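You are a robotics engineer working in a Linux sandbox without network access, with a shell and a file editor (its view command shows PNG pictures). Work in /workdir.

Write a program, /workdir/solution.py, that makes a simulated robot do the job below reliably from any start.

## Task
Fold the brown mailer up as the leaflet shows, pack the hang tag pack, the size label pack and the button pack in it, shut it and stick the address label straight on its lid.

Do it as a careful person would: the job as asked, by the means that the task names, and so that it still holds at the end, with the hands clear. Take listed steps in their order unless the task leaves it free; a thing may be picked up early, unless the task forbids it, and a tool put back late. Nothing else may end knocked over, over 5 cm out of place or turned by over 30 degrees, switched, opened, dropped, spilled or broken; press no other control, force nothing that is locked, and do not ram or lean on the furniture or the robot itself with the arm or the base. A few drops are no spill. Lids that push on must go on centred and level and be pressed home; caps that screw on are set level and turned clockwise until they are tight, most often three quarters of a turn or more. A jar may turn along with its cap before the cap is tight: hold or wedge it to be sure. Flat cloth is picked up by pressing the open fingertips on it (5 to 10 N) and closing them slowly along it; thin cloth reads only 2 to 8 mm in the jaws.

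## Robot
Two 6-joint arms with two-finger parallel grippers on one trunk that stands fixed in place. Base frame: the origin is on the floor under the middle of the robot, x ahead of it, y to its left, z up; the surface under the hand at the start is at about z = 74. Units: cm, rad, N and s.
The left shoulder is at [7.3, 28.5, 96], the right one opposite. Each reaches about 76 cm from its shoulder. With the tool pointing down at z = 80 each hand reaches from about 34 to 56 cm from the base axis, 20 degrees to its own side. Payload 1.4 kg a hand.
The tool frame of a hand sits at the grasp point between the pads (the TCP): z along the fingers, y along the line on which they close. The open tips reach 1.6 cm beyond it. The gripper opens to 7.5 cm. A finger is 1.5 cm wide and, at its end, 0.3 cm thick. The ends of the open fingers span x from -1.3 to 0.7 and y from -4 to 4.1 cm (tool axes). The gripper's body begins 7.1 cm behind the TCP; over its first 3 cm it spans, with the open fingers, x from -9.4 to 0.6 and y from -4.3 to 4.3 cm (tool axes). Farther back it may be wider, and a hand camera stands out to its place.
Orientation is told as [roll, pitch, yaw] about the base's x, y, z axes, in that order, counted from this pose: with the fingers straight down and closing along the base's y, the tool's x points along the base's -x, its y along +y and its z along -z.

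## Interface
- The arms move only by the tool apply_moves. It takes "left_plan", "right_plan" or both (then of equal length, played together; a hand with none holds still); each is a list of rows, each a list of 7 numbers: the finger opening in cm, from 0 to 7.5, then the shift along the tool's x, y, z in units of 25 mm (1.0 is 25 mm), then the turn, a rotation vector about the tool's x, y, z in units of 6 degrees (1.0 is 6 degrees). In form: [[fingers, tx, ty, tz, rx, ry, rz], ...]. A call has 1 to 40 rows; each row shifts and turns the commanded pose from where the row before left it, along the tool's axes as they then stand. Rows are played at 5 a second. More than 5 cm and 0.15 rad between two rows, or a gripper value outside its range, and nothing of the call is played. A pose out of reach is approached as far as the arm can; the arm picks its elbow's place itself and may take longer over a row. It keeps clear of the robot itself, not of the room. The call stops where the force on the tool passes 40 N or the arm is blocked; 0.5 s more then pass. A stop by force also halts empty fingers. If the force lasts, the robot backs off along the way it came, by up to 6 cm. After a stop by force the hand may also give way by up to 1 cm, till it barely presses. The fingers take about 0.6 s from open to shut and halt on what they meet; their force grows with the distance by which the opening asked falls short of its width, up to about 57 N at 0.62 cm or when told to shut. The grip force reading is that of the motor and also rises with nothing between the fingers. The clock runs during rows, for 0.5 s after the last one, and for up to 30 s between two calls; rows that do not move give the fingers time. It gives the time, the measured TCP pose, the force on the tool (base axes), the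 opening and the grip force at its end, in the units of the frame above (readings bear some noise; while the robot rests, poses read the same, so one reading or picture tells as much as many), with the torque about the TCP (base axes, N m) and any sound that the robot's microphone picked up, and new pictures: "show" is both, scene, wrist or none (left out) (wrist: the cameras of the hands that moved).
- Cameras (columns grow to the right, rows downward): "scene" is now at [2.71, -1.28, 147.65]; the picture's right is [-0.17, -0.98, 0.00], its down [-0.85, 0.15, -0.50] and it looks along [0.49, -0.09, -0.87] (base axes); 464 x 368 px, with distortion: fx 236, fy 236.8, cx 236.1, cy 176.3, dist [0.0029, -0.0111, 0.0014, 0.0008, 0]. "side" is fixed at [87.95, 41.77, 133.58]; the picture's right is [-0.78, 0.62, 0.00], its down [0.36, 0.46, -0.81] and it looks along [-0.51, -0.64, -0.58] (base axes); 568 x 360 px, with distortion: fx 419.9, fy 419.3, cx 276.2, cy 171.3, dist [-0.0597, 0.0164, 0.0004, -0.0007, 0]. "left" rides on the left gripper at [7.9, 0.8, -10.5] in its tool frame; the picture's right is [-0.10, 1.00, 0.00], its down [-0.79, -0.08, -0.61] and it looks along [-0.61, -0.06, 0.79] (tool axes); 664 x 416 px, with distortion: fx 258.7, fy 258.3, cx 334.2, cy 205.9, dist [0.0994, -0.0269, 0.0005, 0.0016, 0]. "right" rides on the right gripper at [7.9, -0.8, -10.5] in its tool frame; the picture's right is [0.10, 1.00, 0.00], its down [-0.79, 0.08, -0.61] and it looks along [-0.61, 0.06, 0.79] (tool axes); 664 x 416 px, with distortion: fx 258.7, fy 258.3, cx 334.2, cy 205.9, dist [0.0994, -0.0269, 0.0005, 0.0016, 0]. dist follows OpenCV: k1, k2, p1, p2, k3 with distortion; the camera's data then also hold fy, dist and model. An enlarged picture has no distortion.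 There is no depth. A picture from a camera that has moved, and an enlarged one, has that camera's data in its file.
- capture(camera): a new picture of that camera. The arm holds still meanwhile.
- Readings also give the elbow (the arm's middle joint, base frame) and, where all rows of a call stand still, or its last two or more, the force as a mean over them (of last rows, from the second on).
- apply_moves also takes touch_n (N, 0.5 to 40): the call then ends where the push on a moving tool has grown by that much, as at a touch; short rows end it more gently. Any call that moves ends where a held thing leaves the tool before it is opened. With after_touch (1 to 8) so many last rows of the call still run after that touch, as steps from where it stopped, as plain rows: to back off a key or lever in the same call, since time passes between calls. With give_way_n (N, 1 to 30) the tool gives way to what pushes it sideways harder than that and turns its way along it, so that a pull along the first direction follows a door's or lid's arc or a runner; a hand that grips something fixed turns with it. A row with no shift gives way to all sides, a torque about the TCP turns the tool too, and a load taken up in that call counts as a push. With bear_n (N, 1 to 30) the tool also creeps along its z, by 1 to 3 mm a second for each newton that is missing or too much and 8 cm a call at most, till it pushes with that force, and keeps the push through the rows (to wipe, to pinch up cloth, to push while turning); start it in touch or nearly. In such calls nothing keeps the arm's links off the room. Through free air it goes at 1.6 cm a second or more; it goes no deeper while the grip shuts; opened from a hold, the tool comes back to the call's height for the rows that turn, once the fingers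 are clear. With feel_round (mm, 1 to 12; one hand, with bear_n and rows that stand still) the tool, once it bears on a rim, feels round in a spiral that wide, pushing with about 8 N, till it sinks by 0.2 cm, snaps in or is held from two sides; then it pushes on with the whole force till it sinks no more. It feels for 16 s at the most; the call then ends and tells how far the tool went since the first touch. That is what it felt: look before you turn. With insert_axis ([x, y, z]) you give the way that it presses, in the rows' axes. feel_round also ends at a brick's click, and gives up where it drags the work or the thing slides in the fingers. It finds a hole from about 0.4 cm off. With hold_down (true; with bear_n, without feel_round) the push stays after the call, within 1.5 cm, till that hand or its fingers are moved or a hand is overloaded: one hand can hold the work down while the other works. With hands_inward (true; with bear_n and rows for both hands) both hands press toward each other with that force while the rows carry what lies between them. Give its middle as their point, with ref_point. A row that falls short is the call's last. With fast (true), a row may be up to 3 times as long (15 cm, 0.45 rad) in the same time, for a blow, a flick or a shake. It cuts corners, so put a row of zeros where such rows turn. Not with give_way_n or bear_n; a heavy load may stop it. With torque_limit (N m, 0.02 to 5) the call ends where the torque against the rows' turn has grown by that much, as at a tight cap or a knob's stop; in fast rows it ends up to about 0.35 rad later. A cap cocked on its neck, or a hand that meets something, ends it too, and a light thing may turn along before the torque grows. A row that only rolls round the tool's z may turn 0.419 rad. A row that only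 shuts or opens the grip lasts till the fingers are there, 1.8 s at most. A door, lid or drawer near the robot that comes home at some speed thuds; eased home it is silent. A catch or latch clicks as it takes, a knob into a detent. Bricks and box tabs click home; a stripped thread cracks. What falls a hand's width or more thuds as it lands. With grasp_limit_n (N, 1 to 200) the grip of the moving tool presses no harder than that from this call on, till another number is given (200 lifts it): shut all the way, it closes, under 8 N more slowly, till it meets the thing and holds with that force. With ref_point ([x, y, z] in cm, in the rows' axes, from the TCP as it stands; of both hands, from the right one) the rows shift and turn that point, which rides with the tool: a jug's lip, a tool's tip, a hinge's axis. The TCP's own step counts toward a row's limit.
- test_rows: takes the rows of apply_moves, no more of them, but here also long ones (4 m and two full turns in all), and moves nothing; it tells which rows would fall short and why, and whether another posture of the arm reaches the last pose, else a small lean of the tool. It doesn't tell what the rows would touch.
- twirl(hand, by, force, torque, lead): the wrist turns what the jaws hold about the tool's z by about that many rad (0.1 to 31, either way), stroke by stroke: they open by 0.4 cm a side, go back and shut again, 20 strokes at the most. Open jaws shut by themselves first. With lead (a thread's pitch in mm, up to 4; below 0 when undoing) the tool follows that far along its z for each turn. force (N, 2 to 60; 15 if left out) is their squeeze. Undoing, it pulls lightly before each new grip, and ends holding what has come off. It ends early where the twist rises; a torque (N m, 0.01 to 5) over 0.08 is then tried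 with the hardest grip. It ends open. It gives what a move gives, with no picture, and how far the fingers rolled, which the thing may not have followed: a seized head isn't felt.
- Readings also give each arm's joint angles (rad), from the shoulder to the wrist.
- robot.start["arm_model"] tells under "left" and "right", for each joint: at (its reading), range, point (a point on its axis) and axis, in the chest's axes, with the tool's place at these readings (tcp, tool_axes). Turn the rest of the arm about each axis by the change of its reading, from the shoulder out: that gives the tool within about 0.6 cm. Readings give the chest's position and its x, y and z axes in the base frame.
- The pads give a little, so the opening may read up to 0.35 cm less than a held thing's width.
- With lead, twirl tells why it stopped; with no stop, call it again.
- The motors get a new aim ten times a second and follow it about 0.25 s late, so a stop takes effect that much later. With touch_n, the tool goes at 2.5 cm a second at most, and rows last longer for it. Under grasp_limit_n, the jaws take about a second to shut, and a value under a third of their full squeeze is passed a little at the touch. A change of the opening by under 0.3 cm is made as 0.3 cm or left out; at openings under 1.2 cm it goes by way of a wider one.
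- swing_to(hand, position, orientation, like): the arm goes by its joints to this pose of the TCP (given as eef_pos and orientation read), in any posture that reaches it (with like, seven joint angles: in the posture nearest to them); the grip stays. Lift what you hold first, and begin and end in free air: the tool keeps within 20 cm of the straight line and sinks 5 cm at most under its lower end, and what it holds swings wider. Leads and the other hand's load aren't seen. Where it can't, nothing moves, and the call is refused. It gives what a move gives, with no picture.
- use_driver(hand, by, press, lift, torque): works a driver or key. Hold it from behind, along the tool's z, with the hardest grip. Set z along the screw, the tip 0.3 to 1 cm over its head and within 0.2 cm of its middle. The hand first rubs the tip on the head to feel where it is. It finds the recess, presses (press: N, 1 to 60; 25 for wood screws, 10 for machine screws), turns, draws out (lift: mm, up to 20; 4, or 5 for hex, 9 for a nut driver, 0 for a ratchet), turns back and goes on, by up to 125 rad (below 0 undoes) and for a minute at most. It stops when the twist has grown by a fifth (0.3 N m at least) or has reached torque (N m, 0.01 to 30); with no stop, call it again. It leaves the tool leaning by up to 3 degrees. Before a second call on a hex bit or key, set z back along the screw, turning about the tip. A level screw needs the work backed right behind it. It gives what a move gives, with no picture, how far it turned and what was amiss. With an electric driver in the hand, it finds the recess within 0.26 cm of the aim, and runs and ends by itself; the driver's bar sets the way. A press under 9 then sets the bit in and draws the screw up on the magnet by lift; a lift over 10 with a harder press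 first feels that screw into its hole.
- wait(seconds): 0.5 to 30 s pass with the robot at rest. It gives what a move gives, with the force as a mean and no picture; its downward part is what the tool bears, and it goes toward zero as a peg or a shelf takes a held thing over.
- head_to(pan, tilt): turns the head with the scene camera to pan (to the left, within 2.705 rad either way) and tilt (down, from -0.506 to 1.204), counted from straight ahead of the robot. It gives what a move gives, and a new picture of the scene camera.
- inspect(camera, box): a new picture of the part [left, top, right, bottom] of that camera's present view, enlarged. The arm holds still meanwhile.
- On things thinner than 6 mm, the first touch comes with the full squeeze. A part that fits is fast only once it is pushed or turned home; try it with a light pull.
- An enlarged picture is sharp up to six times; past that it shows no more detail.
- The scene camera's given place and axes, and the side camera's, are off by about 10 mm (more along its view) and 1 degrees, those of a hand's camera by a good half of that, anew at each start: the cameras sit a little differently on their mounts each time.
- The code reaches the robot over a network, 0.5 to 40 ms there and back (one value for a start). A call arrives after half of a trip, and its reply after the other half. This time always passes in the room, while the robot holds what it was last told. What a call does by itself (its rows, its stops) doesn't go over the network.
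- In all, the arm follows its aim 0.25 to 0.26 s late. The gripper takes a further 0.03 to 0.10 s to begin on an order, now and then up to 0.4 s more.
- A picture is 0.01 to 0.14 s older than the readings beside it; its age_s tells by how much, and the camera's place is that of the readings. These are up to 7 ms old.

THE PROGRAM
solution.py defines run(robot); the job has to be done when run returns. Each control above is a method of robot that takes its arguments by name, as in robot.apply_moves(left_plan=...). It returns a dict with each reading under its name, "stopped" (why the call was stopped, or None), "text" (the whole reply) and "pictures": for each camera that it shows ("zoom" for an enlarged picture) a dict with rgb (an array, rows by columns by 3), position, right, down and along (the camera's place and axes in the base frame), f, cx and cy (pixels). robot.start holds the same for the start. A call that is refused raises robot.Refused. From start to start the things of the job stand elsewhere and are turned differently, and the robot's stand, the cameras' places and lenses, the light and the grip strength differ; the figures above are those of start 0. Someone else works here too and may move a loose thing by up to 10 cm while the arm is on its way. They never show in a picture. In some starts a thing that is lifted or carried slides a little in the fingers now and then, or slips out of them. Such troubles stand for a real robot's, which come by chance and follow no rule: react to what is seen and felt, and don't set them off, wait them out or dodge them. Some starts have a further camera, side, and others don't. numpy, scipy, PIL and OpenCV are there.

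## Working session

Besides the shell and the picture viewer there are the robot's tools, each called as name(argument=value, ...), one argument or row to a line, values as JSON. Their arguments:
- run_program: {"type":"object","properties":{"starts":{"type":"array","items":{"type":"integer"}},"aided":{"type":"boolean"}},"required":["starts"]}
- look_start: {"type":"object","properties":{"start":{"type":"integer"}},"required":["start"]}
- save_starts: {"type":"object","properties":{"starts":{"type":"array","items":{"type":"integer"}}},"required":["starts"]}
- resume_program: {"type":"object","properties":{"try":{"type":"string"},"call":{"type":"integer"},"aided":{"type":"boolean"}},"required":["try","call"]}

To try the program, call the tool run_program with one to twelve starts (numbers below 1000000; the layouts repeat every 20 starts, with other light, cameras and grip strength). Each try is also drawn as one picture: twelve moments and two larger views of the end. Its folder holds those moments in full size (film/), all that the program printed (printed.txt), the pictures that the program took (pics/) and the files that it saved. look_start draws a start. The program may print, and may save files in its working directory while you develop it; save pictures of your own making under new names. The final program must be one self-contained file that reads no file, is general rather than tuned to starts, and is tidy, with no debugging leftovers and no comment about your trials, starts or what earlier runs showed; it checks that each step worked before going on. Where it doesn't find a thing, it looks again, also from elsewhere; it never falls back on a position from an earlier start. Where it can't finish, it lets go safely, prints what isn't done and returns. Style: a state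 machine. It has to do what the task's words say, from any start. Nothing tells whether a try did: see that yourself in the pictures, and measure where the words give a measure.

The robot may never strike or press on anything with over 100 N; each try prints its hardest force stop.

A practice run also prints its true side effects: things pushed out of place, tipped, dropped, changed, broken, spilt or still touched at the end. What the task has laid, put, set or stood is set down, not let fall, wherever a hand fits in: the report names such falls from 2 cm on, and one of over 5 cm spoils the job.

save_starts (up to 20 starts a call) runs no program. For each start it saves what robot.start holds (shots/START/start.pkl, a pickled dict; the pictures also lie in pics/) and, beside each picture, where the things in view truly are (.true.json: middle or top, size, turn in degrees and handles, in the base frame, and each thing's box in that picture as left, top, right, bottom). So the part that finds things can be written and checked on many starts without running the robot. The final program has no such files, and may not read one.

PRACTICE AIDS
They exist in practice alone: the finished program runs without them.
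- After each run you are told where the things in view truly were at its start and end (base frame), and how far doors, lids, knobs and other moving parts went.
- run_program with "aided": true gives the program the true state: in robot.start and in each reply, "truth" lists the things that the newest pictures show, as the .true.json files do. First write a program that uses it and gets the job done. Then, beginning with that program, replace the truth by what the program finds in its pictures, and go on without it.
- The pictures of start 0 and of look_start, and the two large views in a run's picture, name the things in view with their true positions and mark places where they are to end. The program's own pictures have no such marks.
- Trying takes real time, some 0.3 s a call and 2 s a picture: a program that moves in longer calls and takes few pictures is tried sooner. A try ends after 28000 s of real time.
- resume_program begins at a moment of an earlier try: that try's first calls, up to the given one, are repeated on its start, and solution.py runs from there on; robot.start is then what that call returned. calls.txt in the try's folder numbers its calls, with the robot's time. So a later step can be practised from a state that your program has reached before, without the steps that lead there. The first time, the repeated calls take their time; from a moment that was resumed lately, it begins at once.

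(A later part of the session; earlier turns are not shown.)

```bash
cd /workdir && ls && cat x1.py && cat b.sh
```

```text
Z.pkl
__pycache__
b.sh
chk.py
ck2.py
design.py
dev.py
e1.py
e2.py
e3.py
e4.py
e5.py
e6.py
gen.py
geom.py
kin.py
lib.py
mk.sh
mon.py
off.py
outl.pkl
p1_core.py
p2_see.py
p3_job.py
pics
poses.py
runs
shots
sil.py
solution.py
start0
t.py
t2.py
t3.py
t4.py
tab.py
topv.py
v
v0.py
v1.py
x.py
x1.py
x2.py
xl.py
def run(robot):
    b=Dev(robot); H=b.hands; print(b.folds); crank(b); b.tr(); b.ck('B'); b.zoom()
    chain(b,'right'); park(b,'right'); b.tr(); b.ck('R')
#!/bin/bash
# b.sh exp.py [RUN ckname]
cd /workdir; cat p1_core.py p2_see.py p3_job.py dev.py $1 > solution.py
if [ -n "$2" ]; then d=$(ls -d runs/$2* | tail -1); read n c < <(cat $d/ck_$3.txt; echo); echo "CKPT='$c'" >> solution.py; echo "try $(basename $d) call $n"; fi
python3 -m py_compile solution.py
```

```bash
cd /workdir && cat xl.py && cat dev.py
```

```text
C=vec(.6,0,1.6)
LONG={'F':'front','B':'back','lid':'lid','tk':'tuck'}
for a_,b_ in(('l','left'),('r','right')):
    for c_,d_ in(('fe','front ear'),('be','back ear'),('o','outer'),('t','top'),('i','inner'),('w','wing')): LONG[a_+c_]=b_+' '+d_
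def fo(b,**k): return {**b.folds,**{LONG[n]:v for n,v in k.items()}}
def hold(b,h,p,R,g=3,n=15):
    b.way(h,[vec(*p,2),vec(*p,.3)],R,g,C); b.go(h,vec(*p,.3),R,g,C,push=vec(0,0,-n))
def rider(b,panel,pt,R,**at):
    """tool pose that rides with a panel: R holds at folds `at`"""
    panel=LONG.get(panel,panel); Rf=panel_frames(fo(b,**at))[panel][0].T@R
    def f(g=None,back=0,push=FREE,part=TIP,**k):
        Q,t=panel_frames(fo(b,**k))[panel]; return b.at(Q@(vec(*pt)-back*Rf[:,2])+t,Q@Rf,g,part,push)
    return f
def pry(b,h,hinge,out,L,R,tops=(19,36),rests=(0,7),press=18,limit=7,x=.6,dbg=False):
    H=b.hands; hinge=vec(*hinge,.3); out=vec(*out,0); s=-np.sign(R[:,1]@out); A=lambda g:vec(x,s*g/2,1.6); ax=np.cross(out,UP); dn=vec(0,0,-press)
    p=hinge-(7.5-L-.55)*out; R0=rot(ax*np.radians(-1))@R
    H.swing(**{h:b.at(p+(0,0,4),R0,7.5,A(7.5))}); b.way(h,[p+(0,0,1),p],R0,7.5,A(7.5))
    for top,rest in zip(tops,rests):
        b.go(h,p,R0,7.5,A(7.5),dn)
        H.rest(h,0,1,options=dict(grasp_limit_n=limit)); g=H.width(h); b.st('shut',h,part=A(g)); p1=b.where(h,A(g)); b.dz=p1[2]-.25; p1[2]=.3; d=g-L
        way=[]
        for a in np.linspace(0,top,int(top/6)+1)[1:]:
            c,sn=cos_sin(a); way.append(b.at(p1,rot(ax*np.radians(a))@R,0,A(d*c+np.sqrt(L*L-(d*sn)**2)),dn))
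        H.move(**{h:way}); b.st('turned',h,part=A(H.width(h)))
        if dbg: b.tr('',[h])
        H.move(options=dict(grasp_limit_n=200),**{h:b.at(p1,rot(ax*np.radians(top*.4))@R,0,A(g),dn)}) if 0 else 0
        H.rest(h,7.5,1,options=dict(grasp_limit_n=200))
        b.go(h,p+(0,0,.6),rot(ax*np.radians(top))@R,7.5,A(7.5))
        if top!=tops[-1]: b.tr('',[h],True); b.go(h,p+(0,0,.6),R0,7.5,A(7.5))
    b.go(h,p+(0,0,6),R0,7.5,A(7.5))
def fork(b,h,wall,th,c,dip,g=None,r=3.6,s=3.7,off=(0,0,0),push=FREE,cam=1):
    sg=-1 if wall=='F' else 1; ct,st=cos_sin(th); rh=vec(sg*ct,0,st); S=SIDE[h]
    d=yawed(-S*c-b.yaw)@vec(cos_sin(dip)[0],0,-cos_sin(dip)[1]); y=unit(np.cross(d,rh)); x=np.cross(y,d)
    if cam*x@rh>0: x,y=-x,-y
    e=-unit(d-(d@rh)*rh); p=vec(sg*5.67,S*8.5,.15)+r*rh+s*e
    return b.at(p+off,np.c_[x,y,d],g,vec(-.6,0,.3),push)
def take(b,h,stop,out,g=4.2,under=.7,away=4.5):
    """slides open fingers over a raised edge, the lower one `under` below the final pinch line"""
    H=b.hands; y=stop.R[:,1]*np.sign(stop.R[2,1]); o=yawed(b.yaw)@vec(*out,0); p=stop.p+y*(g/2-under)
    H.swing(**{h:Stop(p+o*away+(0,0,5),stop.R,g)}); H.move(**{h:[Stop(p+o*away+(0,0,.7),stop.R,g),Stop(p+o*(away-1),stop.R,g),Stop(p,stop.R,g)]}); b.st('in',h)
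    H.move(**{h:[Stop(stop.p+y*(x/2-under),stop.R,x) for x in(3,2)]+[Stop(stop.p,stop.R,1.3)]})
def earp(b,h,wall,th,phi,psi,r,s,g=None,push=FREE,cam=1):
    sg=-1 if wall=='F' else 1; S=SIDE[h]; e=h[0]+('fe' if wall=='F' else 'be'); Q,t=panel_frames(fo(b,**{wall:th,e:phi}))[LONG[e]]
    d=yawed(-S*psi*sg)@vec(0,-S,0); x=np.cross(UP,d); x*=-cam*sg*np.sign(x[0])
    return b.at(Q@vec(sg*(5.67+r),S*(8.5+s),.15)+t,Q@np.c_[x,np.cross(d,x),d],g,TIP,push)
def sched(S,a0,a1,n):
    S=np.array(S,float); return [(a,np.interp(a,S[:,0],S[:,1])) for a in np.linspace(a0,a1,n+1)[1:]]
def drag(b,centre,yaw,n=4):
    H=b.hands; R=down(180); P={h:vec(0,13*SIDE[h],.3) for h in SIDE}
    H.swing(**{h:Stop(b.world(P[h]+(0,0,4))-R@TIP,R,0) for h in SIDE})
    H.move(**{h:[Stop(b.world(P[h]+(0,0,z))-R@TIP,R,0) for z in(1,.2,-.5,-1,-1)] for h in SIDE}); b.st('down')
    z={h:b.where(h)[2]+74 for h in SIDE}; c0,y0=b.centre,b.yaw; way={h:[] for h in SIDE}
    def spot(h,k): p=c0+k*(centre-c0)+yawed(y0+k*(yaw-y0))@P[h]; p[2]=z[h]; return p
    for h in SIDE:
        way[h].append(Stop(spot(h,0)-R@TIP,R,0,-n*UP))
        for k in np.linspace(0,1,7): way[h].append(Stop(spot(h,k)-R@TIP,R,0,n*(.8*unit(spot(h,k+.01)-spot(h,k))-UP)))
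    H.move(step=1,**way); b.st('dragged')
    H.move(**{h:[Stop(H.pose(h)[0]+(0,0,k),R,0) for k in(0,5)] for h in SIDE}); b.centre,b.yaw=centre,yaw
def flank(R,E,e,n,depth):
    """tip place and the tool point that goes there, for a shut finger whose back pushes an edge E"""
    s=np.sign(R[:,1]@(n-e)); t=R@vec(0,-s*.19,.98); ax=np.cross(e,n); t=unit(t-(t@ax)*ax)
    return E+depth*(t if t@n<0 else -e), vec(0,s*.22,1.6)
def pusher(b,panel,edge,out,R,depth,width,L,radial=1.5,dz=0):
    panel=LONG.get(panel,panel); out=vec(*out,0)
    def f(a,load=1,off=(0,0,0)):
        Q,t=panel_frames({**b.folds,panel:a})[panel]; e,n=Q@out,Q[:,2]; r=R(a) if callable(R) else R
        p,part=flank(r,Q@vec(*edge,0)+t,e,n,depth); ft=.022*width*(.4*a+9.6)/(L-(depth if a>70 else 0))
        return b.at(p+off+(0,0,dz),r,0,part,load*(ft*n-radial*e))
    return f
def hold2(b,h,p,R,n=20):
    b.hands.swing(**{h:b.at(vec(*p,5),R,0,C)}); hold(b,h,p,R,0,n)
def unhold(b,h,up=8):
    H=b.hands; p,R=H.goal(h); H.move(**{h:[Stop(p,R),Stop(p+(0,0,up),R)]})
def overfold(b,h,panel,f,out,a0,top=168,back=100,dbg=False):
    H=b.hands; o=vec(*out,0)
    H.swing(**{h:f(a0,0,2*o+(0,0,5))}); H.move(**{h:[f(a0,0,2*o+(0,0,1)),f(a0,0,1.5*o),f(a0,0)]})
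    for A in([a0+5,a0+15,50,65,80],[95,110,125],[140,155,top,top]):
        H.move(**{h:[f(a) for a in A]}); b.st(str(A[-1]),h)
        if dbg: b.tr('',['side',h])
    H.move(**{h:[f(a,k) for a,k in zip(np.linspace(top,back,5)[1:],(.75,.5,.25,0))]+[f(back-10,0,2*o+(0,0,5))]})
def park(b,*hs):
    H=b.hands; H.swing(**{h:Stop(vec(25,36*SIDE[h],74+26),down(180)) for h in hs or SIDE})


def stroke(b,h,hinge,out,L,R,th,top,press=15,limit=6,x=.6,first=False,goal=168,dbg=False):
    H=b.hands; hinge=vec(*hinge,.3); out=vec(*out,0); s=-np.sign(R[:,1]@out); A=lambda g:vec(x,s*g/2,1.6); ax=np.cross(out,UP); dn=vec(0,0,-press)
    d=min(7.5-L*cos_sin(th)[0]-.6,L+.3); p=hinge-d*out; lean=lambda a:rot(ax*np.radians(a))@R; R0=lean(-3); hc=L*cos_sin(th)[1]
    while not H.reaches(h,*b.at(p,lean(top),3,A(3))[:2],.08): top-=2
    if first: H.swing(**{h:b.at(p+(0,0,hc+3),R0,7.5,A(7.5))})
    H.move(**{h:[b.at(p+(0,0,.6),R0,7.5,A(7.5)),b.at(p,R0,7.5,A(7.5)),b.at(p,R0,7.5,A(7.5),dn)]})
    p1=b.where(h,A(7.5)); b.dz=p1[2]-.25; p1[2]=.3; d=(hinge-p1)@out
    if th<31:
        H.move(options=dict(grasp_limit_n=limit),**{h:[b.at(p1,R0,d+1,A(7.2),dn-k*out) for k in(1,2,3,4,5)]}); g=H.width(h); print('  shut g',g,'d %.2f'%d,'dz %.2f'%b.dz,'th %.0f'%np.degrees(np.arccos(min(1,(g-d)/L))),'(%.0f)'%th)
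        if g<d+L*cos_sin(45)[0]: th=np.degrees(np.arccos(max(0,(g-d)/L)))
    if th<31:
        d1=g-L*cos_sin(th)[0]
        def gp(a): c,sn=cos_sin(a); return d1*c+np.sqrt(max(1,L*L-(d1*sn+hc)**2))
        H.move(turn=8.2,**{h:[b.at(p1,lean(a),gp(a)-1.5,A(gp(a)),dn-5*out) for a in np.linspace(0,top,int(top/8)+2)[1:]]}); a=top; gg=gp(a)
    else:
        top=min(top,np.degrees(np.arcsin(min(1,(L-1.5)/d)))); end=min(goal,90+top+np.degrees(np.arcsin(min(1,d*cos_sin(top)[0]/L)))); way=[]
        for t in np.linspace(th,end,int((end-th)/8)+2):
            a=np.interp(t,[th,130,150,170],[0,top,top,top-(15 if d>L-.3 else 0)])
            gg=d*cos_sin(a)[0]+L*cos_sin(t-a)[0] if t<90+a else d*cos_sin(t)[1]/cos_sin(t-a)[1]
            gg=np.clip(gg+.25,1.25,7.5); way.append(b.at(p1,lean(a),gg,A(gg),dn-3*out*(t>90)))
        H.move(turn=8.2,options=dict(grasp_limit_n=3*limit),**{h:way+way[-1:]*2}); print('  d %.2f end %.0f top %.0f'%(d,end,top))
    g=H.width(h); print('  pred g %.2f'%gg,g,b.where(h,A(g))-p1); b.tr('',[h,'side'] if dbg else [h]); p1=b.where(h,A(g)); p1[2]=.3
    H.move(options=dict(grasp_limit_n=200),**{h:[b.at(p1,lean(a*(1-.2*k)),g+(7.5-g)*k/4,A(g+(7.5-g)*k/4),dn) for k in(1,2,3,4)]+[b.at(p1,lean(0),7.5,A(7.5),dn)]})
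    p1=b.where(h,A(7.5)); H.move(**{h:[b.at(p1,lean(0),7.5,A(7.5),dn),b.at(p1,lean(0),7.5,A(7.5)),b.at(p1+(0,0,1),lean(0),7.5,A(7.5))]})
def fold(b,h,panel,hinge,out,L,R,top,limit,goal=168,dbg=False,until=84,n=8):
    first=True; name=LONG[panel]; H=b.hands
    for i in range(n):
        th=b.folds[name]
        if th>until: break
        stroke(b,h,hinge,out,L,R,th,top,limit=limit,first=first,goal=goal,dbg=dbg); first=False; b.tr('rest',[h,'scene','side'],True)
    p,R=H.goal(h); H.move(**{h:Stop(p+(0,0,8),R)})
def front_ear(b,h,top=166,s0=3.7,r=3.4,cycles=1):
    H=b.hands; S=SIDE[h]; name=h+' front ear'; o=OTHER[h]
    hold2(b,o,(1,-S*13),tool(o,10,25,180),15)
    def f(a,g=None,up=0):
        Q,t=panel_frames({**b.folds,name:a})[name]; z=Q@vec(1,0,0); x=Q@vec(0,-S,0)
        return b.at(Q@vec(-5.67-r-up,S*(8.5+s0),.15)+t,np.c_[x,np.cross(z,x),z],g,C)
    a0=max(b.folds[name],-10); a1=a0
    while not H.reaches(h,*f(a1)[:2],.04): a1+=2
    def start(up):
        s=f(a1,4,up); return Stop(s.p+f(a0,4,up).p-s.p,s.R,4)
    H.swing(**{h:start(6)}); H.move(**{h:start(0)}); b.st('in %.0f'%a1,h,part=C); b.tr('',[h])
    H.move(**{h:[f(a1,3),f(a1+3,0)]}); H.rest(h,0,2); b.st('shut',h,part=C)
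    for k in range(cycles):
        H.move(**{h:[f(a) for a in np.arange(a1+10 if k==0 else 100,top,12)]+[f(top)]*2}); b.st('top',h,part=C); b.tr('',[h,'side'])
        H.move(**{h:[f(a) for a in np.linspace(top,88,7)]})
    H.rest(h,2.5,1); H.move(**{h:f(88,2.5,7)}); unhold(b,o); b.tr('rest',[h,'side','scene'],True)
def tilted(b,stop,S,tau):
    """the stop as it goes when the box is tipped by tau about its edge on side S"""
    Q=yawed(b.yaw)@leftward(-S*tau)@yawed(-b.yaw); c=b.world((0,S*8.83,.1)); return stop._replace(p=c+Q@(stop.p-c),R=Q@stop.R)
def ear_grip(b,h,B0,lam,r=2.9,s=2.6):
    name=h+' back ear'; S=SIDE[h]; Rf=panel_frames({**b.folds,'back':B0,name:90})[name][0].T@ahead(lam)@down(180)
    def f(B,g=None,back=0,push=FREE,e=None):
        Q,t=panel_frames({**b.folds,'back':B,name:b.folds[name] if e is None else e})[name]
        return b.at(Q@(vec(5.67+r,S*(8.5+s),.15)-back*Rf[:,2])+t,Q@Rf,g,TIP,push)
    return f
def crank(b,mid=46,end=86):
    H=b.hands; fr=ear_grip(b,'right',0,3); fl=ear_grip(b,'left',mid,3,2.7,2.7)
    H.swing(right=fr(0,4,7)); H.move(right=fr(0,4)); H.rest('right',0,1); b.st('pinch','right')
    H.move(right=[fr(a,push=-1.5*UP) for a in np.linspace(0,mid,7)]); b.tr('mid',['side','scene'])
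    H.swing(left=fl(mid,4,7)); H.move(left=fl(mid,4)); b.tr('',['left']); H.rest('left',0,1); b.st('pinch','left')
    H.move(right=fr(mid,0)); H.rest('right',3,1); H.move(right=fr(mid,3,8)); park(b,'right')
    H.move(left=[fl(a,push=-2*UP) for a in np.linspace(mid,end,7)]+[fl(end,push=-8*UP,e=90)]); b.st('held','left'); b.folds['back']=end; b.folds['left back ear']=90
    b.grip=fl(end,push=-8*UP)
def chain(b,h,u0=.3,lam=28,r2=2.7,r1=4.9,tau=18,dbg=True):
    H=b.hands; S=SIDE[h]; o=OTHER[h]
    def face(panel,v,O,I):
        Q,t=panel_frames({**b.folds,h+' outer':O,h+' top':I/2,h+' inner':I/2})[h+' '+panel]; return Q@vec(u0,S*v,0)+t,Q[:,2]
    def att(beta): return leftward(-S*beta)@ahead(lam)@down(180)
    def one(O,I,beta=68,off=0,load=1,g=0):
        p,n=face('inner',15.81+r2,O,I); F=.255*min(O,.4*O+9.6)/(r2+6.5*cos_sin(I)[0])
        return b.at(p+off,att(beta),g,vec(.6,-S*(g/2+.2),1.6),load*F*n)
    def two(I,gap=.05,O=90):
        p2,n=face('inner',15.81+r2,O,I); p1,m=face('outer',8.83+r1,O,I); p1=p1-gap*m; p1[2]=min(p1[2],p2[2]); d=p2-p1
        beta=np.degrees(np.arctan2(d[2],abs(d[1]))); g=max(1.3,np.linalg.norm(d)-.2*(I<100))
        return b.at(p1,att(beta),g,vec(.6,S*g/2,1.6),1.5*m*(I<140))
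    look=lambda tag:(b.st(tag,h),b.tr('',['side',h,o,'scene']),b.zoom('side',(0,S*9,5),12)) if dbg else 0
    H.move(**{o:[tilted(b,b.grip,-S,t) for t in(tau/2,tau)]}); b.tr('tilt',['side','scene'])
    s0=tilted(b,one(0,0,off=vec(0,0,-1.6),load=0),-S,tau); back=s0._replace(p=s0.p+yawed(b.yaw)@vec(0,S*6,0))
    H.swing(**{h:back._replace(p=back.p+(0,0,6))}); H.move(**{h:[back,s0]}); look('under')
    K=[(0,0,1),(8,4,.8),(18,8,.5),(28,12,.2),(36,15,0)]
    H.move(**{h:[tilted(b,one(O,I),-S,tau*k) for O,I,k in K],o:[tilted(b,b.grip,-S,tau*k) for O,I,k in K]}); look('36')
    H.move(**{h:[one(O,I) for O,I in((50,19),(64,23),(78,27),(89,31))]}); look('89'); b.ck('o89')
    H.move(**{h:[one(89,31,g=g) for g in(1.5,3,4)]+[two(I) for I in(35,50,70,90)]}); look('90')
    H.move(**{h:[two(I) for I in(105,120,135,150)]}); look('150'); b.ck('i150')
    H.move(**{h:[two(I) for I in(160,170)]}); look('170')
    s=b.at((u0,S*8.5,3.7),att(0),0,C); H.move(**{h:[s]*5}); look('shut')
    H.rest(h,3,2); look('open'); H.move(**{h:b.at((u0-4,S*8.5,12),att(0),3,C)})
# ---------------------------------------------------------------- DEV ONLY
import pickle,base64,zlib
np.set_printoptions(precision=2,suppress=True,linewidth=200)
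SHORT={'front wall':'F','back wall':'B','left front ear':'lfe','right front ear':'rfe','left back ear':'lbe','right back ear':'rbe','left outer wall':'lo','left wall top':'lt','left inner wall':'li','right outer wall':'ro','right wall top':'rt','right inner wall':'ri','lid':'lid','tuck flap':'tk','left lid wing':'lw','right lid wing':'rw'}
class Counting:
    def __init__(s,r): s._r=r; s.n=0; s.start=r.start; s.Refused=r.Refused
    def __getattr__(s,k):
        f=getattr(s._r,k)
        def g(**kw):
            if k=='apply_moves' and globals().get('TEST'):
                s.n+=1; t=s._r.test_rows(**{a:v for a,v in kw.items() if a.endswith('_plan')})['text']
                if 'fall short' in t: print('   SHORT',s.n+1,t[t.find('(row'):][:130])
            s.n+=1; r=f(**kw)
            if r.get('stopped'): print('   STOP',s.n,r['stopped'][:260])
            for l in r.get('text','').split('\n'):
                if 'sound' in l.lower() or 'heard' in l.lower(): print('   SOUND',s.n,l[:90])
            return r
        return g
class Dev(Job):
    def __init__(s,robot):
        ck=globals().get('CKPT'); robot=Counting(robot); s.T={}; s.now={}
        if not ck: Job.__init__(s,robot); s.name=None; return
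        d=pickle.loads(zlib.decompress(base64.b64decode(ck))); s.__dict__.update(d['job']); s.robot=robot; robot.n=d['n']; s.name=d['name']
        s.hands=object.__new__(Hands); s.hands.__dict__.update(d['hands']); s.hands.robot=robot; s.hands.arm={}
        for h in SIDE: a=s.hands.arm[h]=object.__new__(Arm); a.__dict__.update(d['arm'][h])
        if 'aim' in d['hands']: s.hands.want=s.hands.__dict__.pop('aim'); s.hands.give={h:np.zeros(6) for h in SIDE}
        if np.abs(vec(*robot.start['right_eef_pos'])-s.hands.last['right_eef_pos']).max()>.3 or np.abs(vec(*robot.start['left_eef_pos'])-s.hands.last['left_eef_pos']).max()>.3:
            s.hands.last=robot.start; print('resynced')
            for h in SIDE: s.hands.resync(h); s.hands.opening[h]=min(7.5,s.hands.width(h))
    def ck(s,name):
        H={k:v for k,v in s.hands.__dict__.items() if k not in('robot','arm')}; H['last']={k:v for k,v in H['last'].items() if k not in('pictures','truth')}
        d=dict(job={k:v for k,v in s.__dict__.items() if k not in('robot','hands')},hands=H,arm={h:a.__dict__ for h,a in s.hands.arm.items()},n=s.robot.n,name=name)
        open(f'ck_{name}.txt','w').write(f"{s.robot.n} "+base64.b64encode(zlib.compress(pickle.dumps(d))).decode())
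    def tr(s,tag='',cams=('scene','side'),use=False):
        T={}
        for c in cams: T.update({t['name'].replace('brown mailer ',''):t for t in s.robot.capture(camera=c).get('truth',[])})
        s.T=T; s.now.update({v:T[k]['now'] for k,v in SHORT.items() if k in T}); t=T.get('brown mailer')
        print('>>',tag,(t['centre'],t['yaw']+90,t['tilt']) if t else '?',' '.join(f"{v}={T[k]['now']:.0f}" for k,v in SHORT.items() if k in T and abs(T[k]['now'])>0.6))
        if use:
            for k in SHORT:
                if k in T: s.folds[k.replace(' wall top',' top').replace(' wall','').replace(' flap','').replace('lid wing','wing')]=T[k]['now']
        if t and use:
            if not hasattr(s,'gauge'): s.gauge=s.centre-vec(*t['centre'][:2],74),s.yaw-t['yaw']-90
            s.centre=vec(*t['centre'][:2],74)+s.gauge[0]; s.yaw=t['yaw']+90+s.gauge[1]
    def st(s,tag,*hs,part=TIP):
        for h in hs or SIDE:
            p,R=s.hands.pose(h); c,Rc=s.hands.goal(h); B=yawed(s.yaw)
            print(tag,h[0],'tip',s.where(h,part),'e',(p+R@part-c-Rc@part)@B,'er %.0f'%np.degrees(np.linalg.norm(rotvec(R@Rc.T))),'f',(s.hands.force(h)@B).round(1),'read',(vec(*s.hands.last[h+'_contact_force'])@B).round(0),'g',s.hands.width(h))
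    def zoom(s,cam='side',p=(0,0,5),rad=14):
        v=View(s.robot.capture(camera=cam)['pictures'][cam],vec(0,0)); P=s.world(p); x,y=v.pixels(P); r=v.focal[0]*rad/np.linalg.norm(P-v.p); rx=r*v.size[0]/v.size[1]
        s.robot.inspect(camera=cam,box=[int(max(0,x-rx)),int(max(0,y-r)),int(min(v.size[0],x+rx)),int(min(v.size[1],y+r))])
    def go(s,h,*a,step=2,options=None,**k): return s.hands.move(step=step,options=options,**{h:s.at(*a,**k)})
    def way(s,h,pts,R,g=None,part=TIP,push=FREE,**k): return s.hands.move(**k,**{h:[s.at(p,R,g,part,push) for p in pts]})
```

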